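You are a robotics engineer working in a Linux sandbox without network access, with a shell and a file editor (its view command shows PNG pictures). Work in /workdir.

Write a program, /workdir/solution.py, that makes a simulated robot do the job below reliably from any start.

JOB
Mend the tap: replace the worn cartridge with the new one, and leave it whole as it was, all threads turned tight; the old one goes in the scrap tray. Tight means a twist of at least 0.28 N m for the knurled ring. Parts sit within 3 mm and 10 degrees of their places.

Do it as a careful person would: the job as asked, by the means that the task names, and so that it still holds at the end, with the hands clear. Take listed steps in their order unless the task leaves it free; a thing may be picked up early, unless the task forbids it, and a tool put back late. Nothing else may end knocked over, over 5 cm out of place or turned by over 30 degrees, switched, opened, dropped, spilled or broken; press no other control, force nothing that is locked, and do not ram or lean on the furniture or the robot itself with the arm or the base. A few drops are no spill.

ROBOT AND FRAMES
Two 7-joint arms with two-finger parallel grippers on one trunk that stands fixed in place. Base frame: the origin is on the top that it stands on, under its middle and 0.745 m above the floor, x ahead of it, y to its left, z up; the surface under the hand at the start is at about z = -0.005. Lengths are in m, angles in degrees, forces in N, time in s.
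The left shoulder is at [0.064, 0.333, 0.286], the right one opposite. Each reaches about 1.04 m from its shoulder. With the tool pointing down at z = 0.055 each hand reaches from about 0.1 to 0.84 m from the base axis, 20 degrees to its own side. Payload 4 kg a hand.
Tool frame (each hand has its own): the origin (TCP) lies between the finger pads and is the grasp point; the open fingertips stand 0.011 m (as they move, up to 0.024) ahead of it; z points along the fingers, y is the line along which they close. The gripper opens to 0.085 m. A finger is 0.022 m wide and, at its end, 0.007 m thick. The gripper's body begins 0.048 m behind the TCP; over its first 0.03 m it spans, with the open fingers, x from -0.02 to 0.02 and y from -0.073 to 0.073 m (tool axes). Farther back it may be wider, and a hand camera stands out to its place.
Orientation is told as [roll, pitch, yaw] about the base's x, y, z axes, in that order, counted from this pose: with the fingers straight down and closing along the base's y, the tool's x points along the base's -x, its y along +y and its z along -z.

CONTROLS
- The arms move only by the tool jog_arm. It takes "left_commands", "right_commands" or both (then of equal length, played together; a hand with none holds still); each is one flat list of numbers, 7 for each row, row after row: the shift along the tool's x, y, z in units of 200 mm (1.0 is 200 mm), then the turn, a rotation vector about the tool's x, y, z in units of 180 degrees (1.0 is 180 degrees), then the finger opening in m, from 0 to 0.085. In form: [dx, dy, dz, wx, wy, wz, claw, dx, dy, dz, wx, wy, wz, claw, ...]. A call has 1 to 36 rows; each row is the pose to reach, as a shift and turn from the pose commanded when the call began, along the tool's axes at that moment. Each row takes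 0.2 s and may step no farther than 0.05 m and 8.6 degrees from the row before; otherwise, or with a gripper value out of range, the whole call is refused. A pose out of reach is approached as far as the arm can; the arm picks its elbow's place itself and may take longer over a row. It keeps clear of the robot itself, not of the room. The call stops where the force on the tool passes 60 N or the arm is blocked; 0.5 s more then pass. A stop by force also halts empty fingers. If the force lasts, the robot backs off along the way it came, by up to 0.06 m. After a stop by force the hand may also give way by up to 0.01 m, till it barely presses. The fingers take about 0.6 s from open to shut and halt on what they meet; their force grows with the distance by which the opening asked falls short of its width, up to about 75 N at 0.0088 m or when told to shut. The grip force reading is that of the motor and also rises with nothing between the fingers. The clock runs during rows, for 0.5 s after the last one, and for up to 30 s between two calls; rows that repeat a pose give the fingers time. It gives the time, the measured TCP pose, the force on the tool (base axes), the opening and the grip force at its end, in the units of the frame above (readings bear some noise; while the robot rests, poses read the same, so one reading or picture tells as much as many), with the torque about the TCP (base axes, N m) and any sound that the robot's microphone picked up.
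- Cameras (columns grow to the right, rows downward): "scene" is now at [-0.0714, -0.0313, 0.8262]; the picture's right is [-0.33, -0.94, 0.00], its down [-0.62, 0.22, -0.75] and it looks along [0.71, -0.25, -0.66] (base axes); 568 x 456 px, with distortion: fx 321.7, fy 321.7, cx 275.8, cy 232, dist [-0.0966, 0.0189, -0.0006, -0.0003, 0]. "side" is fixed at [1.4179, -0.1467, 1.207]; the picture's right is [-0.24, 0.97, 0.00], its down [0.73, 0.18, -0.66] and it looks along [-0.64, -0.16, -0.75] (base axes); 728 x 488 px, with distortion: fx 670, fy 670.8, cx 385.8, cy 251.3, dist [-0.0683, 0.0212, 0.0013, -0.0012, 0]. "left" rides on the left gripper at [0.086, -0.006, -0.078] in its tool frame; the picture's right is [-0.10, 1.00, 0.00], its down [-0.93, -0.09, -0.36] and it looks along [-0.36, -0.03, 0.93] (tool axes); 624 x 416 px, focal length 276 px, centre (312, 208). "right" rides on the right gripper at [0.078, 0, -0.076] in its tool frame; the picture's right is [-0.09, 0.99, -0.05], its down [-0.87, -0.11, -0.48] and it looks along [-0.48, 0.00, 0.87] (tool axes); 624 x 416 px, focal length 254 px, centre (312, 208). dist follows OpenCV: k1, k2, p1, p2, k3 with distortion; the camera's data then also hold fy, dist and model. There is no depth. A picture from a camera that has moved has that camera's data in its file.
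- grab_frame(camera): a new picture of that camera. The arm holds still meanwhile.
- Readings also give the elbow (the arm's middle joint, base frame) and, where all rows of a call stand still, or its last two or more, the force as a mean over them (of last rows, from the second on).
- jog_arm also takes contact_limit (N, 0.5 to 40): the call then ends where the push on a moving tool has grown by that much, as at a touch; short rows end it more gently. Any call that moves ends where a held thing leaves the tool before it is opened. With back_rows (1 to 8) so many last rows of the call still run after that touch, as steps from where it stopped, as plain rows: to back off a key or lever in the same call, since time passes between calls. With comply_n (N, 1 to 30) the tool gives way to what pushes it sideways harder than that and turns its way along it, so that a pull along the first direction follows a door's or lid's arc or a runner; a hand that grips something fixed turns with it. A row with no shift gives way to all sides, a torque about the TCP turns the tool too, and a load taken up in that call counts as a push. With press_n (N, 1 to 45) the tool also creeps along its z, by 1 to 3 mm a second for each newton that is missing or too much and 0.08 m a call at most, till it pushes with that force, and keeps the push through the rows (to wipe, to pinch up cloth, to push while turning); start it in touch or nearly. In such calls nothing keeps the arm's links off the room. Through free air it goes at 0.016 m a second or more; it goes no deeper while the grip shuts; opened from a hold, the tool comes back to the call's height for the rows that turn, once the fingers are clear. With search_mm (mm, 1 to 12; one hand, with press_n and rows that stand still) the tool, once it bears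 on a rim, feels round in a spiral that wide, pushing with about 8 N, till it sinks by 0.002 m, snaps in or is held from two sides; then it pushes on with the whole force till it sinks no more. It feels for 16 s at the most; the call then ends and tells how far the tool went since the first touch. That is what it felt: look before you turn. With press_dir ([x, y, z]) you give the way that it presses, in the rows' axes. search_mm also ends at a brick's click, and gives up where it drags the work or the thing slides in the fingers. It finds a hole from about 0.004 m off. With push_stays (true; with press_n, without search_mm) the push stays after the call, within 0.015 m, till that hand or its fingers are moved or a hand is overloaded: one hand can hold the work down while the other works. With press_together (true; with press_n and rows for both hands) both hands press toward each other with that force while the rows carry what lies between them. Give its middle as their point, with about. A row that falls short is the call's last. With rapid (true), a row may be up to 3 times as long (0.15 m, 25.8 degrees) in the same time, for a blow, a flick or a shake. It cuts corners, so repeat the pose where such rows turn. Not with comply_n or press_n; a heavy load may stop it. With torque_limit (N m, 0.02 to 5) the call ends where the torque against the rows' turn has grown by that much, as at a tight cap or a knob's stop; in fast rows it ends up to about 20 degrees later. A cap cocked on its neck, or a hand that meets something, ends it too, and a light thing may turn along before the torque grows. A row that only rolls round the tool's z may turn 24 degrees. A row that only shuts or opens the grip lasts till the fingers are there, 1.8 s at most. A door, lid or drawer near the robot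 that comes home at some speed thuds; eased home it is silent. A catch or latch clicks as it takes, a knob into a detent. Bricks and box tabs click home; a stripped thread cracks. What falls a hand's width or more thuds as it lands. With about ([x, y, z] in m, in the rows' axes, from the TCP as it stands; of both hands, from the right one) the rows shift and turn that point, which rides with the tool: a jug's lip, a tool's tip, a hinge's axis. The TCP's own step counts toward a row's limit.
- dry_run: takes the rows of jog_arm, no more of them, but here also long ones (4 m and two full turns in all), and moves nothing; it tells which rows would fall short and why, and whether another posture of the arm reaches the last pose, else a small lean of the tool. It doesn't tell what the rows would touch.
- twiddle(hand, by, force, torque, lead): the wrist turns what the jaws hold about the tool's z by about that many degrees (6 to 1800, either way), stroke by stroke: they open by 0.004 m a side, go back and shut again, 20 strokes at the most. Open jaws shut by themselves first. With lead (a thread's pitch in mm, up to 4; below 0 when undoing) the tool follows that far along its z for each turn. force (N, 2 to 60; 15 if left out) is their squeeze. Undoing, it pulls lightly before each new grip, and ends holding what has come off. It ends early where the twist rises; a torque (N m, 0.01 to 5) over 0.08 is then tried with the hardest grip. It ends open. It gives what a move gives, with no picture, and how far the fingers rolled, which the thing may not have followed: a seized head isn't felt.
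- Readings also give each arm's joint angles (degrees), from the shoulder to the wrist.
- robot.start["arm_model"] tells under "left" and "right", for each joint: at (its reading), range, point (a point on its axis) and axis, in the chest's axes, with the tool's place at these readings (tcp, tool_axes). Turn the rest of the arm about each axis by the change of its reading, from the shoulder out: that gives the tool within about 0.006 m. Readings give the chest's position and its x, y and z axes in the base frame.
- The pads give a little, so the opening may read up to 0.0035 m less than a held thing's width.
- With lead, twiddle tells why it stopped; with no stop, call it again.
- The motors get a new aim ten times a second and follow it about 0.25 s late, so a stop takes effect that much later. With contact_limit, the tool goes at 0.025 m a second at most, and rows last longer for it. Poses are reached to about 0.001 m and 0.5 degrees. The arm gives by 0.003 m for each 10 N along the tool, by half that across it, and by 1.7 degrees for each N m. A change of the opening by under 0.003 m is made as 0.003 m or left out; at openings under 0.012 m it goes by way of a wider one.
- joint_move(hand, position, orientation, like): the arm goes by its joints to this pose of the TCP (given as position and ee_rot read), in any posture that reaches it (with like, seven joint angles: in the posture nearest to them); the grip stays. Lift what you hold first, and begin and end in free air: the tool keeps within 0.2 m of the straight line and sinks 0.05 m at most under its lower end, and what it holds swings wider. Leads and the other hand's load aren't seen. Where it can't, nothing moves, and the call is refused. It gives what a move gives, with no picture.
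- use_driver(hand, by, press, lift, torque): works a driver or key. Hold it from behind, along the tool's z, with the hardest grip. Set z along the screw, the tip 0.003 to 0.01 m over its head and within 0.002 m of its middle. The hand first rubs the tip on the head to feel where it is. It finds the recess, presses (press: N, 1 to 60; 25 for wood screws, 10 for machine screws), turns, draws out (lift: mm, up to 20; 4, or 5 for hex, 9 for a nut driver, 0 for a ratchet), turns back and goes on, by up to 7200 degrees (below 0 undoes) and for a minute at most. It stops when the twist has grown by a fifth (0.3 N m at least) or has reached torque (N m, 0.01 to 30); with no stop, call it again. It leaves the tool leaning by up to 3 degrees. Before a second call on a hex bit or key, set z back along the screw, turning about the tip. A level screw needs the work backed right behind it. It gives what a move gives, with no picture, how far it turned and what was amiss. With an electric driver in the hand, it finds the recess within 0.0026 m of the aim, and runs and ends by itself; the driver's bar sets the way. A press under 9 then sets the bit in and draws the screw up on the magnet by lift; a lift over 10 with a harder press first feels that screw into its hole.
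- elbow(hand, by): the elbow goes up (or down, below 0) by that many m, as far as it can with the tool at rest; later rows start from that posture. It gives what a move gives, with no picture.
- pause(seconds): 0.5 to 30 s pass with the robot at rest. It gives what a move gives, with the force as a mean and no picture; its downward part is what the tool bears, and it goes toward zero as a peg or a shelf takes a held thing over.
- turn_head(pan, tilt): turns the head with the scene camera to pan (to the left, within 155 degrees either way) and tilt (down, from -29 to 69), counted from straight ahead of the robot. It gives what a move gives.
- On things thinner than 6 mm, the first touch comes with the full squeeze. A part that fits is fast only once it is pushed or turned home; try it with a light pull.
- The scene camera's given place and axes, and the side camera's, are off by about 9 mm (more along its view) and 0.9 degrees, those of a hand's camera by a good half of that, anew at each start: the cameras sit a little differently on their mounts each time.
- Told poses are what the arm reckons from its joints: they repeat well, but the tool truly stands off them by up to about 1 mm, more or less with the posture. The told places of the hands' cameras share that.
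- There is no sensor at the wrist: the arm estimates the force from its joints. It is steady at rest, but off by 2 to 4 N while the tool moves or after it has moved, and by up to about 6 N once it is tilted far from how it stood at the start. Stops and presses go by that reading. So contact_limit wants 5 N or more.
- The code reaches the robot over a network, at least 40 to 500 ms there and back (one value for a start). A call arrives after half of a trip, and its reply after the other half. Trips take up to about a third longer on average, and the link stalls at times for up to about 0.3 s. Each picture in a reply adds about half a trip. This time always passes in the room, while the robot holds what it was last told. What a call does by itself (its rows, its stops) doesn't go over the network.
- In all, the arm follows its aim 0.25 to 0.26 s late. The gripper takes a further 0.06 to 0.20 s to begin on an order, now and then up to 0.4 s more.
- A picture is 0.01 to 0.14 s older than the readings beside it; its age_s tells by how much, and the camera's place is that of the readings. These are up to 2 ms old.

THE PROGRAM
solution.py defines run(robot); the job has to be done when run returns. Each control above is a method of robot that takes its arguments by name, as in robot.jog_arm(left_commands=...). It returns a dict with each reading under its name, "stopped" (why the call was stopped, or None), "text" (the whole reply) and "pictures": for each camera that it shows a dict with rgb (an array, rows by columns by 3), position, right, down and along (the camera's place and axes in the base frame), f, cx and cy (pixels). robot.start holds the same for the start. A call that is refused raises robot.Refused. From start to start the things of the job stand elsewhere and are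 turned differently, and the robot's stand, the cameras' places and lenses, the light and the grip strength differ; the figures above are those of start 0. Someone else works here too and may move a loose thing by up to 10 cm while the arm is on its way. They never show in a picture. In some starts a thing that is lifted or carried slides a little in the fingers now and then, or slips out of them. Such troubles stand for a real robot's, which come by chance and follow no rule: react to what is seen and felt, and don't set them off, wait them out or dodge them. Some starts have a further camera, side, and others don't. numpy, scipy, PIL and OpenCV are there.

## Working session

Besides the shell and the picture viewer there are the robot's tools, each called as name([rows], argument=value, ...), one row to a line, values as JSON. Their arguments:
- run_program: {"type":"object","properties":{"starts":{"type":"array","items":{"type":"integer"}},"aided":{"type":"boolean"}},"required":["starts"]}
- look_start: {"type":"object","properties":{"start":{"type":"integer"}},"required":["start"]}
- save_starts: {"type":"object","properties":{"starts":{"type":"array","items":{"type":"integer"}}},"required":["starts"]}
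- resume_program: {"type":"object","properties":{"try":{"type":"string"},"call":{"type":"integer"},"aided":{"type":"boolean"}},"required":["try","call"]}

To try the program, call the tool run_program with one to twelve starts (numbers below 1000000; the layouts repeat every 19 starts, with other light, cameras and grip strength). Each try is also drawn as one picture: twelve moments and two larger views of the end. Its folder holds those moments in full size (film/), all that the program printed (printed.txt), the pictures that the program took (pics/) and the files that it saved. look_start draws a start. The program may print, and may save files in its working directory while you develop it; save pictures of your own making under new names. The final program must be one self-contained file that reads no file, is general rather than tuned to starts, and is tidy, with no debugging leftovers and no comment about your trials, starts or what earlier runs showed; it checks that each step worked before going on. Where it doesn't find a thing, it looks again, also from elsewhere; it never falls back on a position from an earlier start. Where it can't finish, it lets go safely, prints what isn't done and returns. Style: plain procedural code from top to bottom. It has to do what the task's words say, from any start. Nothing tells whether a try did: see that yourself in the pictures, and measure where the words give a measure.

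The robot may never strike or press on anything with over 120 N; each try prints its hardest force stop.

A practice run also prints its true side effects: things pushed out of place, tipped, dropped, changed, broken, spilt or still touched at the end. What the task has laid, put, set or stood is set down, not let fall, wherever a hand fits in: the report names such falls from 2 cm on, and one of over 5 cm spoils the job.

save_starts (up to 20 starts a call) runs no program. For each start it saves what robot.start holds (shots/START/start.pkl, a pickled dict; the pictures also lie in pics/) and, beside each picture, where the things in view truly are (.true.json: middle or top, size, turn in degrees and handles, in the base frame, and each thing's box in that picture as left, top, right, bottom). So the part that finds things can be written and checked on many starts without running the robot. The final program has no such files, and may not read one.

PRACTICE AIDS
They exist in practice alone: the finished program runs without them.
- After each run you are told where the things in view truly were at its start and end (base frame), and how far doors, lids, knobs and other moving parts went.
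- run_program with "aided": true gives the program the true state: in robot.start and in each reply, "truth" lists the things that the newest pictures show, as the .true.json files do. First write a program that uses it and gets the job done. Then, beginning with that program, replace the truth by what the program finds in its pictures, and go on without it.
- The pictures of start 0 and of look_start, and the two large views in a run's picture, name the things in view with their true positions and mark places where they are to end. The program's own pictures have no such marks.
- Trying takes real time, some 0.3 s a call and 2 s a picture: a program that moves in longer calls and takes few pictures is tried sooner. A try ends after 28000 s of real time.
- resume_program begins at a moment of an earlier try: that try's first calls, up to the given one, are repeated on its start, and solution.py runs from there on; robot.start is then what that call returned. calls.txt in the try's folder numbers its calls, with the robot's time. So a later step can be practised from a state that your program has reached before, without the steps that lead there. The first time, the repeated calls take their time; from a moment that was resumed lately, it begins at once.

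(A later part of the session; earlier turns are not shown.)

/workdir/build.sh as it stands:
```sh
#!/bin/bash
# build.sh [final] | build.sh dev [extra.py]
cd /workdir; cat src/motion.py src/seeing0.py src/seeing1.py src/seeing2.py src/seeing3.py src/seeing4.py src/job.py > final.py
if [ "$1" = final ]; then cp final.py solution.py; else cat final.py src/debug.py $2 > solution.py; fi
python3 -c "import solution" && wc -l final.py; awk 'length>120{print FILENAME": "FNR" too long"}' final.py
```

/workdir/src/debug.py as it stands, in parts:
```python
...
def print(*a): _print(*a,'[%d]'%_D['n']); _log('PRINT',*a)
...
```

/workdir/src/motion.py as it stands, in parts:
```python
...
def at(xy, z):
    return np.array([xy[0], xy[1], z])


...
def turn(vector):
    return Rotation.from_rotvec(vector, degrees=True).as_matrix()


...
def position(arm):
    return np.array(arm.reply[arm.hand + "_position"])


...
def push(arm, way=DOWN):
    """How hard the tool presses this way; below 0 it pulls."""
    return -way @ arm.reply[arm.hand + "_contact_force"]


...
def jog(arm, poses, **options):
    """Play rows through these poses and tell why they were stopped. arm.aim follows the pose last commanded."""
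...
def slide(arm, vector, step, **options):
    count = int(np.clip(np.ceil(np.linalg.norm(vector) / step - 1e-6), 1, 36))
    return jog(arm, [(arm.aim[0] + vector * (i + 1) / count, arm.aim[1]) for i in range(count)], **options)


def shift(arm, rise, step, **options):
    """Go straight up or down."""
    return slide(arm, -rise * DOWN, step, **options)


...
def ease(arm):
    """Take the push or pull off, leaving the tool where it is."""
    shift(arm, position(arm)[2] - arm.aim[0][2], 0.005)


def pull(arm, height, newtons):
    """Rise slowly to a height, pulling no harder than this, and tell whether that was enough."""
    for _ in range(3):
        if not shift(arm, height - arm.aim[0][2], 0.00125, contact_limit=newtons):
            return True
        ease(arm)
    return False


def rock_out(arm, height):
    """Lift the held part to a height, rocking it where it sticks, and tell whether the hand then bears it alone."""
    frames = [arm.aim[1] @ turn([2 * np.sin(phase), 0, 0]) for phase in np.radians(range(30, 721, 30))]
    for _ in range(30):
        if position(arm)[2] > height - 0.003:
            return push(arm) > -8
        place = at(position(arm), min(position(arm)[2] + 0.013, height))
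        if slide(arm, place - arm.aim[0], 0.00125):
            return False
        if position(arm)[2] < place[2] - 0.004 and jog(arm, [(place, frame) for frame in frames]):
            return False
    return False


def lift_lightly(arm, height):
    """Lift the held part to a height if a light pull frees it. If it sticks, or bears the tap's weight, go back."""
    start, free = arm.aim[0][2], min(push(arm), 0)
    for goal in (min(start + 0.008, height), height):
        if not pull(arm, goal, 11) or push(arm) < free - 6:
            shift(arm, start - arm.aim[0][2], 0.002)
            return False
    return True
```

resume_program(try="070_start286", call=276, aided=true)

```text
start 286: the program ran to its end; ended at 623 s after 33 calls; force stops 0; side effects: mixer is still touched; mixer cartridge worn is still touched; picture: runs/075_start286/film.png
truly, at the start (base frame, m): new cartridge middle [0.773, -0.265, 0.033], turned -171.0 degrees; chrome dome middle [0.601, -0.33, 0.12], turned 44.0 degrees; tap lever middle [0.623, -0.353, 0.146], turned 44.0 degrees; scrap tray top [0.715, -0.166, 0.002], turned -43.0 degrees; tap leaflet middle [0.366, -0.099, 0.13], turned 39.0 degrees; mixer tap middle [0.625, -0.354, 0.054], turned 44.0 degrees
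truly, at the end (base frame, m): new cartridge middle [0.774, -0.266, 0.033], turned -171.0 degrees; knurled ring middle [0.445, -0.419, 0.007], turned -71.0 degrees; chrome dome middle [0.419, -0.509, 0.008], turned 152.0 degrees; tap lever middle [0.542, -0.516, 0.012], turned 44.0 degrees; worn cartridge middle [0.598, -0.334, 0.154], turned 43.0 degrees; scrap tray top [0.716, -0.167, 0.002], turned -43.0 degrees; mixer tap middle [0.621, -0.363, 0.054], turned 37.0 degrees; tap repair board middle [0.62, -0.369, -0.005], turned 56.0 degrees; scrap tray middle [0.716, -0.167, 0.009], turned -43.0 degrees; tap leaflet middle [0.366, -0.099, 0.13], turned 39.0 degrees
True
```

```bash
cd /workdir && cat $(ls -d runs/* | tail -1)/probe.txt
```

```text
start r 605.5 -333.7 138.4 F3 -4 -0 R[-0.7, -0.3, 44.2] T[0.04, 0.09, -0.18] |l 646.1 -283.0 51.5 F-10 13 36 |worn:606,-336,110/42/1 mixe:628,-361,54/42/0  
r 19 r 602.5 -334.1 140.7 F9 -4 -33 R[-0.2, 0.3, 44.4] T[0.06, -0.57, -0.21] |l 645.6 -285.9 51.6 F-9 9 34 |  
r 7 r 602.2 -334.1 140.9 F12 -4 -24 R[-0.3, 0.1, 44.4] T[0.04, -0.27, -0.21] |l 645.6 -286.0 51.6 F-9 9 34 |  
r 24 r 602.1 -334.2 143.7 F10 -6 -18 R[-0.1, 0.0, 44.6] T[0.29, -0.01, 0.11] |l 645.6 -286.2 51.6 F-9 8 34 |worn:603,-336,115/43/0 mixe:624,-362,54/39/0  
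r 3 r 601.9 -334.0 143.7 F13 -4 -24 R[-0.2, 0.0, 44.4] T[0.2, -0.12, -0.06] |l 645.5 -286.3 51.6 F-9 8 34 |  
r 24 r 601.7 -334.1 146.7 F10 -5 -20 R[-0.2, 0.0, 44.5] T[0.04, -0.11, -0.02] |l 645.2 -286.1 51.6 F-8 7 33 |worn:602,-336,118/43/0 mixe:623,-362,54/38/0  
r 3 r 601.5 -334.0 146.7 F12 -4 -25 R[-0.3, 0.0, 44.4] T[0.07, -0.24, -0.12] |l 645.2 -286.1 51.6 F-8 7 33 |  
r 24 r 601.2 -334.3 149.5 F8 -6 -18 R[-0.1, 0.0, 44.5] T[0.33, -0.3, 0.1] |l 645.1 -286.3 51.6 F-8 7 33 |worn:602,-336,121/43/0 mixe:623,-362,54/38/0  
r 3 r 600.9 -334.1 149.5 F12 -5 -24 R[-0.2, 0.0, 44.3] T[0.28, -0.3, -0.03] |l 645.0 -286.3 51.6 F-8 7 33 |  
r 24 r 600.6 -334.2 152.3 F11 -4 -20 R[-0.4, -0.1, 44.4] T[-0.04, 0.1, -0.15] |l 645.0 -286.4 51.6 F-8 7 33 |worn:602,-336,124/43/1 mixe:622,-362,54/38/0  
r 3 r 600.4 -334.2 152.4 F13 -3 -25 R[-0.5, -0.2, 44.3] T[-0.06, -0.02, -0.2] |l 644.9 -286.5 51.6 F-8 7 33 |  
r 24 r 600.4 -334.1 155.3 F10 -4 -19 R[-0.3, 0.1, 44.5] T[0.02, -0.14, -0.23] |l 644.9 -286.6 51.6 F-8 7 33 |worn:601,-336,127/43/0 mixe:622,-362,54/38/0  
r 3 r 600.4 -334.0 155.3 F13 -3 -24 R[-0.4, 0.1, 44.5] T[-0.05, -0.28, -0.26] |l 644.9 -286.6 51.6 F-8 7 33 |  
r 24 r 599.6 -334.2 158.4 F9 -4 -20 R[-0.6, -0.2, 44.4] T[0.1, -0.36, 0.0] |l 645.2 -287.1 51.6 F-8 6 33 |worn:601,-336,130/43/1 mixe:621,-362,54/37/0  
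r 3 r 599.5 -334.1 158.4 F11 -4 -25 R[-0.7, -0.2, 44.3] T[0.14, -0.42, -0.04] |l 645.1 -287.1 51.6 F-8 7 33 |  
r 24 r 599.3 -334.4 161.3 F10 -3 -18 R[-0.4, -0.3, 44.3] T[0.08, -0.34, -0.27] |l 645.0 -287.2 51.5 F-8 7 33 |worn:600,-336,133/43/1 mixe:621,-362,54/37/0  
r 3 r 599.2 -334.3 161.3 F12 -2 -24 R[-0.6, -0.3, 44.3] T[0.02, -0.46, -0.29] |l 645.0 -287.2 51.6 F-8 6 33 |  
r 24 r 598.9 -334.1 164.4 F8 -3 -18 R[-0.6, -0.3, 44.4] T[0.15, -0.36, -0.34] |l 645.0 -287.3 51.5 F-8 6 33 |worn:600,-337,136/43/1 mixe:621,-362,54/37/0  
r 3 r 598.9 -333.9 164.4 F11 -4 -24 R[-0.8, -0.1, 44.4] T[0.05, -0.48, -0.31] |l 645.0 -287.3 51.5 F-8 6 33 |  
r 24 r 598.4 -334.2 169.0 F8 -4 -17 R[-0.9, -0.4, 44.4] T[0.01, -0.52, -0.13] |l 645.1 -287.4 51.5 F-8 6 33 |worn:600,-336,140/43/1 mixe:621,-363,54/37/0  
r 4 r 598.3 -334.1 169.7 F10 -3 -22 R[-0.9, -0.4, 44.6] T[-0.07, -0.61, -0.14] |l 645.1 -287.4 51.5 F-8 6 33 |  
r 24 r 597.0 -332.2 182.3 F0 -0 -1 R[-0.3, -0.1, 44.7] T[0.09, 0.05, -0.01] |l 645.3 -287.5 51.5 F-7 5 32 |worn:598,-334,154/43/1 mixe:621,-363,54/37/0  
end r 597.0 -332.2 182.3 F0 -0 -1 R[-0.3, -0.1, 44.7] T[0.09, 0.05, -0.01] |l 645.3 -287.5 51.5 F-7 5 32 |worn:598,-334,154/43/1 mixe:621,-363,54/37/0  
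```

```bash
cd /workdir && python3 - <<'E'
p='src/motion.py'; s=open(p).read()
old=s[s.index('def pull(arm, height, newtons):'):s.index('def lift_lightly')]
new='''def pull_lightly(arm, height):
    """Rise slowly to a height, and tell whether a light pull was enough for that."""
    for _ in range(3):
        if not shift(arm, height - arm.aim[0][2], 0.00125, contact_limit=11):
            return True
        ease(arm)
    return False


'''
s=s.replace(old,new).replace('pull(arm, goal, 11)','pull_lightly(arm, goal)')
s=s.rstrip('\n')+'''


def rock_out(arm, height):
    """Lift the held part to a height, rocking it where it sticks, and tell whether the hand then bears nothing else."""
    frames = [arm.aim[1] @ turn([2 * np.sin(phase), 0, 0]) for phase in np.radians(range(30, 721, 30))]
    for _ in range(30):
        place = at(position(arm), min(position(arm)[2] + 0.013, height))
        if slide(arm, place - arm.aim[0], 0.00125):
            break
        loaded = push(arm) < -8
        if position(arm)[2] > height - 0.005:
            return not loaded
        if loaded and jog(arm, [(place, frame) for frame in frames]):
            break
    return False
'''
open(p,'w').write(s)
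E
./build.sh dev; diff old/solution_070.py final.py
```

```text
2017 final.py
38a39
> HOLD_DOWN = 38              # N with which the other hand keeps the loose tap on the mat
458,459c459,460
< def pull(arm, height, newtons):
<     """Rise slowly to a height, pulling no harder than this, and tell whether that was enough."""
---
> def pull_lightly(arm, height):
>     """Rise slowly to a height, and tell whether a light pull was enough for that."""
461c462
<         if not shift(arm, height - arm.aim[0][2], 0.00125, contact_limit=newtons):
---
>         if not shift(arm, height - arm.aim[0][2], 0.00125, contact_limit=11):
471c472
<         if not pull(arm, goal, 11) or push(arm) < free - 6:
---
>         if not pull_lightly(arm, goal) or push(arm) < free - 6:
476a478,492
> def rock_out(arm, height):
>     """Lift the held part to a height, rocking it where it sticks, and tell whether the hand then bears nothing else."""
>     frames = [arm.aim[1] @ turn([2 * np.sin(phase), 0, 0]) for phase in np.radians(range(30, 721, 30))]
>     for _ in range(30):
>         place = at(position(arm), min(position(arm)[2] + 0.013, height))
>         if slide(arm, place - arm.aim[0], 0.00125):
>             break
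>         loaded = push(arm) < -8
>         if position(arm)[2] > height - 0.005:
>             return not loaded
>         if loaded and jog(arm, [(place, frame) for frame in frames]):
>             break
>     return False
> 
> 
1603c1619,1627
<     press(helper, free + 38)
---
>     press(helper, free + HOLD_DOWN)
> 
> 
> def relax(helper):
>     """Take the other hand's push off the slab, unless a stop of the working hand has done so."""
>     stand(helper)
>     if push(helper) > 10:
>         ease(helper)
>     helper.aim = pose(helper)
1611,1614c1635
<     stand(helper)
<     if push(helper) > 10:       # a stop of the working hand may have taken this push off already
<         ease(helper)
<     helper.aim = pose(helper)
---
>     relax(helper)
1624,1630c1645,1657
<     clear = job.arm.aim[0][2] + PARTS[name].travel * job.tap.scale / 1000
<     if not lift_lightly(job.arm, clear):
<         hold_tap_down(job)
<         came = pull(job.arm, clear, 40)
<         release_tap(job)
<         if not came:
<             raise Trouble(f"the {name} is stuck")
---
>     arm, helper = job.arm, job.helper
>     clear = arm.aim[0][2] + PARTS[name].travel * job.tap.scale / 1000
>     if lift_lightly(arm, clear):
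>         return
>     hold_tap_down(job)
>     if shift(arm, min(clear - arm.aim[0][2], 0.023), 0.00125, contact_limit=40):
>         ease(arm)
>         relax(helper)
>         press(helper, push(helper) + HOLD_DOWN)
>     if not rock_out(arm, clear):
>         press(arm, 5)
>         raise Trouble(f"the {name} is stuck")
>     release_tap(job)
```

run_program(starts=[286,272,291,297,304,305], aided=true)

```text
start 286: the program ran to its end; ended at 2069 s after 1007 calls; force stops 0; side effects: mixer was pushed out of place; picture: runs/076_start286/film.png
truly, at the start (base frame, m): new cartridge middle [0.773, -0.265, 0.033], turned -171.0 degrees; chrome dome middle [0.601, -0.33, 0.12], turned 44.0 degrees; tap lever middle [0.623, -0.353, 0.146], turned 44.0 degrees; scrap tray top [0.715, -0.166, 0.002], turned -43.0 degrees; tap leaflet middle [0.366, -0.099, 0.13], turned 39.0 degrees; mixer tap middle [0.625, -0.354, 0.054], turned 44.0 degrees
truly, at the end (base frame, m): new cartridge middle [0.599, -0.341, 0.11], turned -76.0 degrees; knurled ring middle [0.6, -0.34, 0.114], turned 119.0 degrees; chrome dome middle [0.609, -0.553, 0.008], turned 158.0 degrees; tap lever middle [0.503, -0.478, 0.012], turned 44.0 degrees; worn cartridge middle [0.724, -0.17, 0.037], turned -166.0 degrees; scrap tray top [0.724, -0.172, 0.002], turned -43.0 degrees; tap leaflet middle [0.366, -0.099, 0.13], turned 39.0 degrees; mixer tap middle [0.567, -0.349, 0.054], turned -75.0 degrees; tap repair board middle [0.622, -0.371, -0.005], turned 56.0 degrees; scrap tray middle [0.724, -0.172, 0.009], turned -43.0 degrees
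Trying to screw the ring tight: the tap is not to be found. [620]
Trying to screw the ring tight: the ring is not to be found. [708]
Trying to screw the ring tight: the ring is not to be found. [783]
Trying to screw the ring tight: the ring is not to be found. [856]
Trying to screw the ring tight: the ring is not to be found. [931]
Trying to screw the ring tight: the ring is not to be found. [1006]
Not done: screw the ring tight; put the dome on; put the lever on; leave the tap whole; leave the worn cartridge in the tray. [1007]

start 272: the program ran to its end; ended at 1146 s after 651 calls; force stops 0; side effects: none; picture: runs/076_start272/film.png
truly, at the start (base frame, m): new cartridge middle [0.664, -0.264, 0.041], turned 91.0 degrees; chrome dome middle [0.414, -0.356, 0.132], turned 45.0 degrees; tap lever middle [0.438, -0.379, 0.16], turned 45.0 degrees; scrap tray top [0.589, -0.134, 0.008], turned 139.0 degrees; tap leaflet middle [0.258, -0.067, 0.125], turned 62.0 degrees; scrap tray middle [0.589, -0.134, 0.015], turned 139.0 degrees; mixer tap middle [0.439, -0.381, 0.063], turned 45.0 degrees
truly, at the end (base frame, m): new cartridge middle [0.415, -0.358, 0.122], turned 36.0 degrees; chrome dome middle [0.414, -0.357, 0.132], turned 36.0 degrees; tap lever middle [0.434, -0.383, 0.16], turned 36.0 degrees; worn cartridge middle [0.589, -0.134, 0.045], turned -159.0 degrees; scrap tray top [0.59, -0.136, 0.008], turned 139.0 degrees; scrap tray middle [0.59, -0.136, 0.015], turned 139.0 degrees; mixer tap middle [0.435, -0.386, 0.063], turned 36.0 degrees; tap repair board middle [0.455, -0.368, 0.0], turned 44.0 degrees; tap leaflet middle [0.258, -0.067, 0.125], turned 62.0 degrees
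Trying to take the lever off: the lever slipped. [84]
The tap is mended, and the worn cartridge is in the tray. [651]

start 291: the program ran to its end; ended at 1028 s after 598 calls; force stops 0; side effects: none; picture: runs/076_start291/film.png
truly, at the start (base frame, m): new cartridge middle [0.664, -0.264, 0.041], turned 91.0 degrees; chrome dome middle [0.414, -0.356, 0.132], turned 45.0 degrees; tap lever middle [0.438, -0.379, 0.16], turned 45.0 degrees; scrap tray top [0.589, -0.134, 0.008], turned 139.0 degrees; mixer tap middle [0.439, -0.381, 0.063], turned 45.0 degrees; tap repair board middle [0.453, -0.366, 0.0], turned 44.0 degrees; tap leaflet middle [0.258, -0.067, 0.125], turned 62.0 degrees
truly, at the end (base frame, m): new cartridge middle [0.419, -0.347, 0.122], turned 38.0 degrees; chrome dome middle [0.419, -0.346, 0.132], turned 35.0 degrees; tap lever middle [0.438, -0.373, 0.16], turned 35.0 degrees; worn cartridge middle [0.59, -0.133, 0.045], turned -158.0 degrees; scrap tray top [0.589, -0.135, 0.008], turned 139.0 degrees; scrap tray middle [0.589, -0.135, 0.015], turned 139.0 degrees; mixer tap middle [0.439, -0.375, 0.063], turned 35.0 degrees; tap repair board middle [0.454, -0.368, 0.0], turned 44.0 degrees; tap leaflet middle [0.258, -0.067, 0.125], turned 62.0 degrees
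The tap is mended, and the worn cartridge is in the tray. [598]

start 297: the program ran to its end; ended at 1261 s after 687 calls; force stops 0; side effects: none; picture: runs/076_start297/film.png
truly, at the start (base frame, m): new cartridge middle [0.62, 0.225, 0.043], turned 19.0 degrees; chrome dome middle [0.542, 0.034, 0.134], turned 94.0 degrees; tap lever middle [0.575, 0.037, 0.162], turned 94.0 degrees; scrap tray top [0.484, 0.226, 0.01], turned -172.0 degrees; tap leaflet middle [0.246, 0.025, 0.136], turned 97.0 degrees; scrap tray middle [0.484, 0.226, 0.017], turned -172.0 degrees; mixer tap middle [0.577, 0.037, 0.065], turned 94.0 degrees
truly, at the end (base frame, m): new cartridge middle [0.546, 0.034, 0.124], turned 95.0 degrees; chrome dome middle [0.545, 0.034, 0.134], turned 95.0 degrees; tap lever middle [0.578, 0.036, 0.162], turned 94.0 degrees; worn cartridge middle [0.478, 0.237, 0.047], turned -14.0 degrees; scrap tray top [0.478, 0.238, 0.01], turned -163.0 degrees; scrap tray middle [0.478, 0.238, 0.017], turned -163.0 degrees; tap leaflet middle [0.246, 0.025, 0.136], turned 97.0 degrees; mixer tap middle [0.581, 0.036, 0.065], turned 94.0 degrees; tap repair board middle [0.589, 0.037, 0.003], turned 94.0 degrees
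Trying to take the lever off: the lever slipped. [81]
Trying to take the lever off: the lever slipped. [177]
Trying to unscrew the ring: the ring slipped. [353]
The tap is mended, and the worn cartridge is in the tray. [687]

start 304: the program ran to its end; ended at 1117 s after 554 calls; force stops 0; side effects: none; picture: runs/076_start304/film.png
truly, at the start (base frame, m): new cartridge middle [0.829, -0.392, 0.038], turned -100.0 degrees; chrome dome middle [0.607, -0.399, 0.127], turned 46.0 degrees; tap lever middle [0.63, -0.421, 0.154], turned 46.0 degrees; scrap tray top [0.767, -0.267, 0.006], turned 38.0 degrees; tap leaflet middle [0.436, -0.155, 0.131], turned 56.0 degrees
truly, at the end (base frame, m): new cartridge middle [0.607, -0.401, 0.117], turned 46.0 degrees; chrome dome middle [0.606, -0.4, 0.127], turned 46.0 degrees; tap lever middle [0.629, -0.422, 0.154], turned 46.0 degrees; worn cartridge middle [0.769, -0.266, 0.042], turned -175.0 degrees; scrap tray top [0.768, -0.268, 0.006], turned 38.0 degrees; scrap tray middle [0.768, -0.268, 0.013], turned 38.0 degrees; mixer tap middle [0.631, -0.424, 0.06], turned 47.0 degrees; tap repair board middle [0.635, -0.44, -0.001], turned 51.0 degrees; tap leaflet middle [0.436, -0.155, 0.131], turned 57.0 degrees
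The tap is mended, and the worn cartridge is in the tray. [554]

start 305: the program ran to its end; ended at 871 s after 534 calls; force stops 0; side effects: none; picture: runs/076_start305/film.png
truly, at the start (base frame, m): new cartridge middle [0.773, -0.265, 0.033], turned -171.0 degrees; chrome dome middle [0.601, -0.33, 0.12], turned 44.0 degrees; tap lever middle [0.623, -0.353, 0.146], turned 44.0 degrees; scrap tray top [0.715, -0.166, 0.002], turned -43.0 degrees; tap leaflet middle [0.366, -0.099, 0.13], turned 39.0 degrees
truly, at the end (base frame, m): new cartridge middle [0.605, -0.333, 0.11], turned 44.0 degrees; chrome dome middle [0.604, -0.332, 0.12], turned 43.0 degrees; tap lever middle [0.626, -0.355, 0.146], turned 44.0 degrees; worn cartridge middle [0.713, -0.166, 0.037], turned -167.0 degrees; scrap tray top [0.718, -0.167, 0.002], turned -44.0 degrees; scrap tray middle [0.718, -0.167, 0.009], turned -44.0 degrees; mixer tap middle [0.628, -0.357, 0.054], turned 44.0 degrees; tap repair board middle [0.621, -0.37, -0.005], turned 56.0 degrees; tap leaflet middle [0.366, -0.099, 0.13], turned 39.0 degrees
The tap is mended, and the worn cartridge is in the tray. [534]
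```

```bash
cd /workdir; python3 - <<'E'
import re
on=False;n=0
for l in open('runs/076_start286/log.txt'):
    if 'STAGE screw the ring' in l: on=True
    if not on: continue
    if l.startswith('## track_slab') or 'PRINT' in l or l.startswith('## has_ent'): print(l[:110].strip())
    m=re.match(r'(\d+) (\S+) t \S+ \[(\S+) (\S+) (\S+)\] \[\S+ \S+ (\S+)\] F \[(\S+) (\S+) (\S+)\] T \[\S+ \S+ (\S+)\] w (\S+) (\S*)',l)
    if m and re.match(r'roll<screw|roll<tighten|tighten|grip<grip_ring|slide<press<screw',m[2]):
        k=re.search(r'knur\S*',l); x=re.search(r'mixe\S*',l)
        print(m[1],m[2][:16],'z',m[5],'yaw',m[6],'F',m[7],m[8],m[9],'T',m[10],m[12][:7],k and k[0],x and x[0]); n+=1
    if 'PRINT' in l: break
E
tail -qn1 runs/076_*/log.txt
```

```text
## track_slab namespace(place=array([ 0.6031, -0.3349]), yaw=np.float64(-51.22271939038836), floor=np.float64(
## has_entered (np.float64(-1.9), True)
## has_entered (np.float64(-1.9), True)
361 roll<screw_down< z 133.9 yaw 91.9 F -0.9 2.0 7.1 T 0.04  knur:603,-335,117/-103/0 mixe:625,-362,54/38/0
366 grip<grip_ring<s z 136.9 yaw -92.4 F 2.6 -0.7 -0.1 T -0.04  knur:603,-335,117/-103/0 mixe:624,-362,54/38/0
367 slide<press<scre z 136.9 yaw -92.4 F 0.6 -0.9 6.1 T -0.05  knur:603,-335,117/-103/0 mixe:624,-362,54/38/0
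368 slide<press<scre z 136.9 yaw -92.4 F -0.1 -0.8 7.9 T -0.05  knur:603,-335,117/-103/0 mixe:624,-362,54/38/0
369 roll<screw_down< z 136.1 yaw 91.8 F -2.2 2.3 8.2 T -0.08  knur:603,-335,116/81/0 mixe:624,-362,54/38/0
374 grip<grip_ring<s z 136.8 yaw -92.4 F -0.3 -0.5 -0.5 T -0.02  knur:603,-336,116/81/0 mixe:624,-362,54/38/0
375 slide<press<scre z 136.8 yaw -92.4 F -2.7 -0.6 6.5 T -0.02  knur:603,-336,116/81/0 mixe:624,-362,54/38/0
376 slide<press<scre z 136.8 yaw -92.4 F -3.4 -0.6 8.1 T -0.02  knur:603,-336,116/81/0 mixe:624,-362,54/38/0
377 roll<screw_down< z 136.0 yaw 91.9 F -3.2 0.9 7.0 T -0.09  knur:603,-336,115/-94/0 mixe:624,-362,54/38/0
382 grip<grip_ring<s z 137.2 yaw -92.5 F 0.2 -0.4 0.0 T 0.05  knur:603,-336,115/-95/0 mixe:624,-362,54/38/0
383 slide<press<scre z 137.2 yaw -92.5 F -2.2 -0.5 6.9 T 0.05  knur:603,-336,115/-95/0 mixe:624,-362,54/38/0
384 slide<press<scre z 137.2 yaw -92.5 F -2.7 -0.5 8.4 T 0.04  knur:603,-336,115/-95/0 mixe:624,-362,54/38/0
385 roll<screw_down< z 136.3 yaw 91.8 F -4.7 0.7 9.3 T 0.02  knur:603,-336,114/90/0 mixe:624,-362,54/38/0
390 grip<grip_ring<s z 137.4 yaw -92.6 F 0.3 -0.3 -0.7 T -0.13  knur:603,-336,114/89/0 mixe:624,-362,54/38/0
391 slide<press<scre z 137.4 yaw -92.6 F -2.2 -0.3 6.2 T -0.08  knur:603,-336,114/89/0 mixe:624,-362,54/38/0
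392 slide<press<scre z 137.4 yaw -92.6 F -3.1 -0.5 9.3 T -0.12  knur:603,-336,114/89/0 mixe:624,-362,54/38/0
393 roll<screw_down< z 136.4 yaw 91.6 F -3.6 0.0 8.6 T 0.0  knur:603,-336,114/-87/0 mixe:624,-362,54/38/0
398 grip<grip_ring<s z 136.6 yaw -92.5 F 0.6 -0.2 0.3 T 0.05  knur:603,-336,114/-87/0 mixe:624,-362,54/38/0
399 slide<press<scre z 136.6 yaw -92.5 F -1.3 -0.2 5.1 T 0.04  knur:603,-336,114/-87/0 mixe:624,-362,54/38/0
400 slide<press<scre z 136.6 yaw -92.5 F -2.5 -0.3 8.4 T 0.04  knur:603,-336,114/-87/0 mixe:624,-362,54/38/0
401 roll<screw_down< z 136.3 yaw -135.2 F 1.3 -0.2 4.0 T -0.12 stopped knur:603,-336,114/-130/0 mixe:624,-362,54/39/0
406 grip<grip_ring<t z 137.0 yaw 65.1 F 1.6 -0.2 4.1 T -0.02  knur:603,-334,114/-130/0 mixe:624,-361,54/38/0
## track_slab namespace(place=array([ 0.6055, -0.3329]), yaw=np.float64(-51.719604358295605), floor=np.float64
412 roll<tighten<scr z 134.8 yaw 60.6 F 2.8 -1.7 12.9 T 0.46  knur:606,-334,114/-134/0 mixe:626,-362,54/36/0
413 tighten<screw_do z 134.6 yaw 60.2 F -4.2 2.4 9.4 T -0.03  knur:605,-334,114/-135/0 mixe:625,-362,54/36/0
414 tighten<screw_do z 134.2 yaw 60.2 F 1.5 0.1 13.3 T 0.22  knur:605,-334,114/-135/0 mixe:625,-361,54/35/0
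## track_slab namespace(place=array([ 0.6054, -0.3321]), yaw=np.float64(-54.37730876104633), floor=np.float64(
439 roll<tighten<scr z 133.6 yaw 55.0 F -5.9 -1.5 14.9 T -0.07  knur:606,-338,114/-140/0 mixe:619,-369,54/22/0
440 tighten<screw_do z 133.2 yaw 54.6 F -8.2 1.6 23.7 T -0.13  knur:607,-338,114/-141/0 mixe:620,-369,54/22/0
441 tighten<screw_do z 133.2 yaw 54.5 F -0.5 0.0 26.7 T 0.44  knur:607,-337,114/-141/0 mixe:620,-369,54/22/0
442 roll<tighten<scr z 133.3 yaw 50.2 F 0.4 -1.1 24.7 T 0.7  knur:608,-337,114/-145/0 mixe:619,-369,54/19/0
443 tighten<screw_do z 133.3 yaw 49.9 F -8.0 4.0 22.4 T -0.44  knur:608,-337,114/-145/0 mixe:619,-369,54/19/0
444 tighten<screw_do z 133.3 yaw 49.9 F -7.5 2.0 19.5 T -0.4  knur:608,-337,114/-145/0 mixe:619,-369,54/19/0
445 roll<tighten<scr z 133.3 yaw 45.2 F -7.0 3.7 23.3 T -0.1  knur:609,-337,114/-150/0 mixe:618,-369,54/15/0
446 tighten<screw_do z 133.3 yaw 44.8 F 4.0 0.0 17.9 T 0.21  knur:608,-336,114/-150/0 mixe:617,-369,54/15/0
447 tighten<screw_do z 133.3 yaw 44.8 F 4.5 -1.9 18.3 T 0.46  knur:609,-337,114/-150/0 mixe:617,-369,54/15/0
448 roll<tighten<scr z 133.3 yaw 40.2 F 4.9 -2.8 16.9 T 0.52  knur:608,-337,114/-154/0 mixe:615,-370,54/12/0
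449 tighten<screw_do z 133.3 yaw 39.9 F -1.9 0.3 18.0 T -0.33  knur:608,-337,114/-155/0 mixe:615,-370,54/12/0
450 tighten<screw_do z 133.3 yaw 39.9 F -7.2 5.4 21.5 T -0.62  knur:608,-337,114/-155/0 mixe:615,-370,54/12/0
451 roll<tighten<scr z 133.3 yaw 35.2 F 3.4 -2.3 16.1 T 0.33  knur:608,-337,114/-159/0 mixe:613,-371,54/8/0
452 tighten<screw_do z 133.3 yaw 34.9 F -4.8 1.8 17.8 T -0.55  knur:608,-337,114/-159/0 mixe:613,-370,54/8/0
453 tighten<screw_do z 133.1 yaw 34.9 F -6.6 7.1 22.0 T -0.2  knur:609,-336,114/-159/0 mixe:613,-370,54/8/0
454 roll<tighten<scr z 133.2 yaw 30.3 F 2.5 -1.8 18.6 T 0.75  knur:609,-338,114/-164/0 mixe:611,-372,54/5/0
455 tighten<screw_do z 133.2 yaw 29.7 F 1.9 -3.7 10.6 T -0.29  knur:609,-337,114/-164/0 mixe:612,-371,54/5/0
456 tighten<screw_do z 133.2 yaw 29.7 F 4.1 -2.0 17.4 T 0.24  knur:609,-337,114/-164/0 mixe:612,-370,54/5/0
457 roll<tighten<scr z 133.2 yaw 25.2 F -5.2 4.1 21.3 T -0.38  knur:609,-338,114/-168/0 mixe:610,-372,54/1/0
458 tighten<screw_do z 133.2 yaw 24.8 F 2.8 -0.9 18.6 T 0.8  knur:609,-337,114/-169/0 mixe:610,-371,54/1/0
459 tighten<screw_do z 133.2 yaw 24.8 F -1.8 1.5 17.6 T -0.59  knur:609,-337,114/-169/0 mixe:610,-371,54/1/0
460 roll<tighten<scr z 133.2 yaw 20.4 F 1.3 0.6 19.3 T 0.79  knur:609,-338,114/-173/0 mixe:607,-372,54/-3/0
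461 tighten<screw_do z 133.2 yaw 19.8 F 3.4 -2.8 14.6 T -0.52  knur:609,-337,114/-173/0 mixe:607,-371,54/-3/0
462 tighten<screw_do z 133.2 yaw 19.9 F -3.0 4.2 17.6 T -0.81  knur:609,-337,114/-173/0 mixe:607,-371,54/-3/0
463 roll<tighten<scr z 133.1 yaw 15.2 F 4.6 -2.8 16.5 T 0.19  knur:609,-338,114/-177/0 mixe:605,-372,54/-7/0
464 tighten<screw_do z 133.2 yaw 14.6 F 1.4 -4.2 13.7 T -0.41  knur:609,-338,114/-178/0 mixe:605,-372,54/-7/0
465 tighten<screw_do z 133.3 yaw 14.5 F 2.0 -3.6 12.2 T -0.42  knur:609,-337,114/-178/0 mixe:605,-371,54/-7/0
481 grip<grip_ring<s z 136.4 yaw -92.3 F -0.1 0.2 4.1 T -0.02  knur:604,-339,114/-177/0 mixe:596,-371,54/-14/0
482 slide<press<scre z 136.5 yaw -92.4 F -4.3 0.1 3.1 T -0.04  knur:605,-339,114/-177/0 mixe:597,-372,54/-15/0
483 slide<press<scre z 136.5 yaw -92.3 F 0.8 0.4 14.6 T -0.08  knur:605,-339,114/-177/0 mixe:597,-372,54/-15/0
484 roll<screw_down< z 136.2 yaw -96.0 F 2.1 -0.5 -0.7 T 0.03 stopped knur:604,-339,114/179/0 mixe:596,-372,54/-15/0
489 grip<grip_ring<t z 137.6 yaw 64.8 F -4.1 0.8 0.9 T -0.04  knur:602,-338,114/180/0 mixe:593,-371,54/-15/0
## track_slab None
516 roll<tighten<scr z 137.0 yaw 60.1 F -5.7 0.5 26.3 T -0.05  knur:603,-342,114/177/0 mixe:591,-374,54/-20/0
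517 tighten<screw_do z 137.0 yaw 59.8 F -4.5 0.0 26.7 T -0.1  knur:603,-342,114/176/0 mixe:592,-374,54/-20/0
518 tighten<screw_do z 136.9 yaw 59.8 F -8.1 0.9 24.1 T -0.3  knur:603,-342,114/176/0 mixe:592,-374,54/-20/0
519 roll<tighten<scr z 136.9 yaw 55.6 F -3.9 -4.3 17.0 T 0.4  knur:604,-343,114/173/0 mixe:592,-374,54/-20/0
520 tighten<screw_do z 136.8 yaw 54.9 F -3.3 -2.1 25.2 T -0.05  knur:604,-343,114/172/0 mixe:592,-374,54/-20/0
521 tighten<screw_do z 136.6 yaw 54.8 F -2.7 -1.1 25.6 T -0.13  knur:604,-343,114/172/0 mixe:592,-374,54/-20/0
522 roll<tighten<scr z 136.5 yaw 50.8 F -3.9 -1.8 15.5 T 0.27  knur:604,-342,114/168/0 mixe:592,-374,54/-21/0
523 tighten<screw_do z 136.3 yaw 50.0 F 1.0 -3.7 20.0 T 0.21  knur:604,-342,114/168/0 mixe:592,-374,54/-22/0
524 tighten<screw_do z 136.1 yaw 49.7 F -3.4 -1.5 13.9 T -0.01  knur:604,-342,114/168/0 mixe:592,-374,54/-22/0
525 roll<tighten<scr z 136.0 yaw 45.9 F 3.7 -2.8 18.4 T 0.66  knur:605,-341,114/164/0 mixe:591,-372,54/-24/0
526 tighten<screw_do z 135.8 yaw 45.3 F 3.4 -2.9 17.4 T 0.39  knur:605,-341,114/164/0 mixe:591,-372,54/-24/0
527 tighten<screw_do z 135.7 yaw 45.0 F -3.5 -0.7 12.5 T -0.05  knur:605,-341,114/164/0 mixe:591,-372,54/-24/0
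528 roll<tighten<scr z 135.6 yaw 40.8 F -3.9 -0.3 17.1 T 0.2  knur:604,-342,114/160/0 mixe:589,-372,54/-27/0
529 tighten<screw_do z 135.5 yaw 40.3 F 2.8 -2.9 17.0 T 0.54  knur:604,-342,114/160/0 mixe:589,-372,54/-27/0
530 tighten<screw_do z 135.3 yaw 40.1 F -3.9 0.8 16.2 T -0.15  knur:604,-342,114/159/0 mixe:588,-372,54/-28/0
531 roll<tighten<scr z 135.3 yaw 35.9 F -1.0 -0.9 14.1 T 0.62  knur:604,-340,114/155/0 mixe:587,-369,54/-31/0
532 tighten<screw_do z 135.2 yaw 35.2 F 3.1 -2.0 18.0 T 0.54  knur:604,-340,114/155/0 mixe:586,-369,54/-32/0
533 tighten<screw_do z 135.1 yaw 35.0 F -3.1 2.3 15.3 T -0.56  knur:604,-340,114/155/0 mixe:586,-369,54/-32/0
534 roll<tighten<scr z 135.3 yaw 30.8 F -1.4 -0.2 16.7 T 0.31  knur:604,-340,114/151/0 mixe:584,-368,54/-36/0
535 tighten<screw_do z 135.3 yaw 29.9 F -1.3 -3.6 14.3 T -0.15  knur:604,-340,114/150/0 mixe:583,-368,54/-36/0
536 tighten<screw_do z 135.2 yaw 29.8 F 0.7 -4.9 14.8 T 0.22  knur:604,-340,114/150/0 mixe:584,-368,54/-36/0
537 roll<tighten<scr z 135.0 yaw 26.0 F 1.9 -0.7 18.4 T 0.94  knur:604,-339,114/146/0 mixe:582,-365,54/-40/0
538 tighten<screw_do z 135.0 yaw 25.1 F 1.9 -4.2 16.2 T 0.44  knur:603,-340,114/145/0 mixe:581,-365,54/-41/0
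539 tighten<screw_do z 134.7 yaw 24.6 F 0.0 -2.7 13.5 T -0.06  knur:603,-340,114/145/0 mixe:581,-366,54/-41/0
540 roll<tighten<scr z 134.8 yaw 20.9 F -1.0 0.5 19.4 T 0.59  knur:604,-339,114/141/0 mixe:580,-363,54/-45/0
541 tighten<screw_do z 134.7 yaw 20.0 F -4.1 2.6 15.8 T -0.29  knur:603,-340,114/140/0 mixe:579,-363,54/-46/0
542 tighten<screw_do z 134.5 yaw 19.8 F 0.0 -2.7 13.8 T -0.22  knur:603,-340,114/140/0 mixe:579,-364,54/-46/0
543 roll<tighten<scr z 134.3 yaw 16.0 F -0.5 -2.1 12.6 T 0.63  knur:603,-339,114/136/0 mixe:578,-361,54/-49/0
544 tighten<screw_do z 134.3 yaw 15.7 F 0.4 0.1 18.1 T -0.03  knur:603,-339,114/136/0 mixe:577,-361,54/-50/0
545 tighten<screw_do z 134.3 yaw 15.5 F -1.6 -1.6 15.3 T 0.38  knur:603,-339,114/136/0 mixe:577,-361,54/-50/0
561 grip<grip_ring<s z 136.9 yaw -92.4 F 1.3 -0.3 9.7 T 0.0  knur:603,-341,114/134/0 mixe:576,-362,54/-52/0
562 roll<screw_down< z 136.5 yaw -95.9 F 2.0 -0.3 3.6 T 0.01 stopped knur:604,-341,114/131/0 mixe:577,-360,54/-55/0
567 grip<grip_ring<t z 138.7 yaw 64.6 F 0.6 -1.9 -1.5 T 0.0  knur:601,-339,114/132/0 mixe:573,-359,54/-54/0
## track_slab None
593 roll<tighten<scr z 133.4 yaw 61.2 F -12.9 5.4 27.3 T 0.47  knur:602,-339,114/122/0 mixe:571,-352,54/-66/0
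594 tighten<screw_do z 133.4 yaw 60.5 F -3.2 1.3 27.4 T 0.62  knur:601,-338,114/121/0 mixe:570,-352,54/-66/0
595 tighten<screw_do z 133.3 yaw 60.3 F -3.1 1.0 28.2 T 0.61  knur:601,-338,114/121/0 mixe:570,-351,54/-67/0
## track_slab None
## PRINT Trying to screw the ring tight: the tap is not to be found.
## END  real 1666
## END  real 3033
## END  real 1503
## END  real 1676
## END  real 1581
## END  real 1306
```

```bash
cd /workdir && sed -n '/^401 /,/^441 /p' runs/076_start286/log.txt | grep -v "^##" | python3 -c "
import sys,re
for l in sys.stdin:
    m=re.match(r'(\d+) (\S+) t (\S+) (\[.*?\]) (\[.*?\]) F (\[.*?\]) T (\[.*?\]) w (\S+)',l)
    if m:
        k=re.search(r'knur\S*',l); x=re.search(r'mixe\S*',l)
        print(m[1],m[2][:18],m[3],m[4],m[6],m[7],m[8],k and k[0][5:],x and x[0][5:])
" | awk 'NR<15 || NR%3==0 || NR>34'
cat > tmp/sl.py <<'E'
import glob,re,sys
for f in sorted(glob.glob('runs/%s/log.txt'%sys.argv[1])):
    out=[];z0=None;last=None
    for l in open(f):
        m=re.match(r'(\d+) (\S+) t \S+ \[(\S+) (\S+) (\S+)\] \[\S+ \S+ (\S+)\] F \[(\S+) (\S+) (\S+)\] T \[\S+ \S+ (\S+)\] w (\S+) (\S*)',l)
        if not m: continue
        k=re.search(r'knur\S*?/(\S+?)/',l); x=re.search(r'mixe\S*?/(\S+?)/',l)
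        rel=(float(k[1])-float(x[1])) if k and x else float('nan')
        if re.match(r'grip<(grip_ring<)?tighten',m[2]): z0=float(m[5]); r0=rel; t0=float(m[10]); out.append('|'); n=0
        if m[2].startswith('tighten') and z0:
            n+=1
            if n%2==0 or sys.argv[1]<'05': out.append('%.0f:%.0f:%.1f'%(z0-float(m[5]),(r0-rel+180)%360-180,float(m[10])-t0))
    if out: print(f.split('/')[1][4:],' '.join(' '.join(out).split('|')[-1].split()[-7:]).replace('0.','.'))
E
python3 tmp/sl.py '06[479]*'; python3 tmp/sl.py '076*'
```

```text
401 roll<screw_down<pu 809.5 [602.6 -334.7 136.3] [1.3 -0.2 4.0] [0.84 1.19 -0.12] 39.6 603,-336,114/-130/0 624,-362,54/39/0
402 slide<ease<turn_ba 810.4 [603.3 -334.0 136.1] [2.7 -2.9 -0.4] [0.51 0.39 -0.04] 39.6 603,-335,114/-130/0 625,-361,54/39/0
403 grip<turn_back<scr 812.2 [603.5 -333.9 135.8] [-0.7 0.0 -0.1] [0.09 -0.05 -0.03] 53.6 604,-334,114/-130/0 625,-361,54/39/0
404 roll<turn_back<scr 815.7 [602.7 -335.0 135.8] [0.2 -0.6 -0.5] [0.13 -0.07 0.04] 53.6 604,-334,114/-130/0 625,-361,54/39/0
405 move<turn_back<scr 816.9 [602.9 -335.0 137.0] [0.2 0.4 -0.7] [0.03 0.04 -0.02] 53.6 604,-334,114/-130/0 625,-361,54/39/0
406 grip<grip_ring<tig 818.8 [602.8 -334.3 137.0] [1.6 -0.2 4.1] [0.83 1.86 -0.02] 40.5 603,-334,114/-130/0 624,-361,54/38/0
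407 slide<press<tighte 820.3 [603.9 -334.6 136.5] [-1.0 1.1 16.3] [0.74 1.94 0.1] 40.5 604,-334,114/-130/0 625,-361,54/38/0
408 slide<press<tighte 821.5 [604.2 -334.7 136.1] [-1.0 1.9 19.3] [0.64 1.79 0.1] 40.5 605,-334,114/-130/0 626,-361,54/38/0
409 slide<press<tighte 822.5 [604.0 -334.8 135.9] [-1.8 2.1 19.1] [0.73 1.8 0.0] 40.5 605,-334,114/-130/0 626,-361,54/38/0
410 slide<press<tighte 823.4 [604.2 -334.8 135.5] [-1.3 2.0 20.4] [0.47 1.8 0.15] 40.5 605,-334,114/-130/0 626,-361,54/38/0
412 roll<tighten<screw 825.1 [605.7 -334.8 134.8] [2.8 -1.7 12.9] [1.01 1.63 0.46] 40.5 606,-334,114/-134/0 626,-362,54/36/0
413 tighten<screw_down 826.2 [604.9 -334.2 134.6] [-4.2 2.4 9.4] [-0.65 -1.53 -0.03] 40.5 605,-334,114/-135/0 625,-362,54/36/0
414 tighten<screw_down 827.2 [604.7 -334.0 134.2] [1.5 0.1 13.3] [1.0 1.86 0.22] 40.5 605,-334,114/-135/0 625,-361,54/35/0
416 slide<ease<tighten 828.7 [602.9 -334.2 133.7] [4.6 -0.4 -0.5] [0.48 1.4 -0.07] 40.5 603,-334,114/-135/0 623,-362,54/35/0
417 slide<swing<hold_t 830.7 [59.2 780.7 450.1] [0.5 -0.2 -0.4] [0.01 0.2 -0.14] 0.0 603,-335,114/-135/0 623,-363,54/35/0
420 swing<hold_tap_dow 837.9 [508.9 311.1 450.2] [0.5 0.2 -0.9] [0.01 0.28 -0.18] 0.0 604,-334,114/-135/0 622,-363,54/33/0
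423 hold_tap_down<tigh 844.5 [714.3 -228.4 379.3] [1.4 1.9 -0.9] [-0.21 0.3 -0.29] 0.0 604,-335,114/-135/0 621,-364,54/30/0
426 move<hold_tap_down 850.7 [641.9 -285.5 55.2] [0.7 2.7 0.0] [-0.11 0.44 -0.2] 0.0 604,-335,114/-135/0 620,-365,54/27/0
429 slide<press<hold_t 855.3 [643.8 -286.0 52.1] [-2.5 4.9 10.9] [-0.09 0.35 -0.28] 0.0 605,-336,114/-135/0 618,-367,54/23/0
432 slide<press<hold_t 860.0 [644.7 -287.3 51.8] [-9.6 12.9 31.4] [-0.07 0.54 -0.44] 0.0 605,-337,114/-135/0 618,-368,54/23/0
435 slide<press<hold_t 863.2 [645.6 -288.7 51.7] [-10.0 13.3 35.2] [-0.15 0.55 -0.44] 0.0 605,-338,114/-135/0 618,-369,54/22/0
437 slide<press<tighte 866.4 [605.2 -337.8 133.3] [-3.6 -1.9 17.5] [0.28 0.82 -0.04] 40.5 605,-338,114/-135/0 618,-369,54/22/0
438 slide<press<tighte 867.4 [605.2 -337.8 133.3] [-5.4 -1.7 20.8] [0.12 0.56 -0.07] 40.5 605,-338,114/-135/0 618,-369,54/22/0
439 roll<tighten<screw 868.5 [605.5 -338.1 133.6] [-5.9 -1.5 14.9] [-0.19 -0.84 -0.07] 40.5 606,-338,114/-140/0 619,-369,54/22/0
440 tighten<screw_down 869.5 [606.6 -337.6 133.2] [-8.2 1.6 23.7] [-0.78 -0.41 -0.13] 40.5 607,-338,114/-141/0 620,-369,54/22/0
441 tighten<screw_down 870.5 [606.8 -337.2 133.2] [-0.5 0.0 26.7] [1.56 2.37 0.44] 40.5 607,-337,114/-141/0 620,-369,54/22/0
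start265 1:4:-.0 2:8:.5
start272 1:3:.1 2:7:.4 2:11:.5
start265 3:2:-.3 3:6:.4 3:10:-.1 4:13:.8
start266 3:2:.2 3:6:-.1 3:8:.1 3:11:.6
start268 2:4:.7 2:8:1.1 2:12:.9 2:16:.5 2:18:1.0 2:21:1.4
start272 5:1:.3 5:1:.9
start273 3:-5:-.3 3:-2:-.9 3:1:.2 3:5:.3 3:8:.6
start275 3:0:-.4 3:0:-.2 3:1:.1 3:4:.3
start267 5:0:-.1 5:0:.1 5:0:.5
start269 4:-1:-.1 4:0:.5 4:-1:.6
start270 1:-2:.6
start272 4:-1:.4 4:2:.1 3:5:.7 3:7:.3 3:9:.5 3:10:1.1
start274 1:4:.3 2:5:.4 3:5:.2 4:5:.3 4:6:.3 4:8:.0 4:11:.9
start277 2:-3:.4 3:0:.4 3:4:.8
start278 2:2:.1 2:6:.2 2:9:.5
start279 3:-2:.0 3:2:.0 3:6:.9
start280 2:4:.4 3:4:.4 4:4:.2 4:4:-.3 4:7:.9
start281 1:-1:.5 1:3:.6 2:5:.7
start282 2:10:.5 2:14:.7
start283 4:0:.4 4:0:.1 4:1:.9 4:2:.9
start272 2:7:.6 4:9:.3 4:10:.8 4:11:-.2 4:13:.2 4:14:-.5 4:14:.5
start286 5:-2:.6
start291 3:3:-.6 4:6:-.2 4:8:-.3 4:15:.4
start297 0:3:1.1
start304 1:5:.2 2:9:.5
start305 4:1:.2 4:1:.3 4:1:-.0 4:2:.4 4:2:-.1 4:2:-.6 4:2:.5
```

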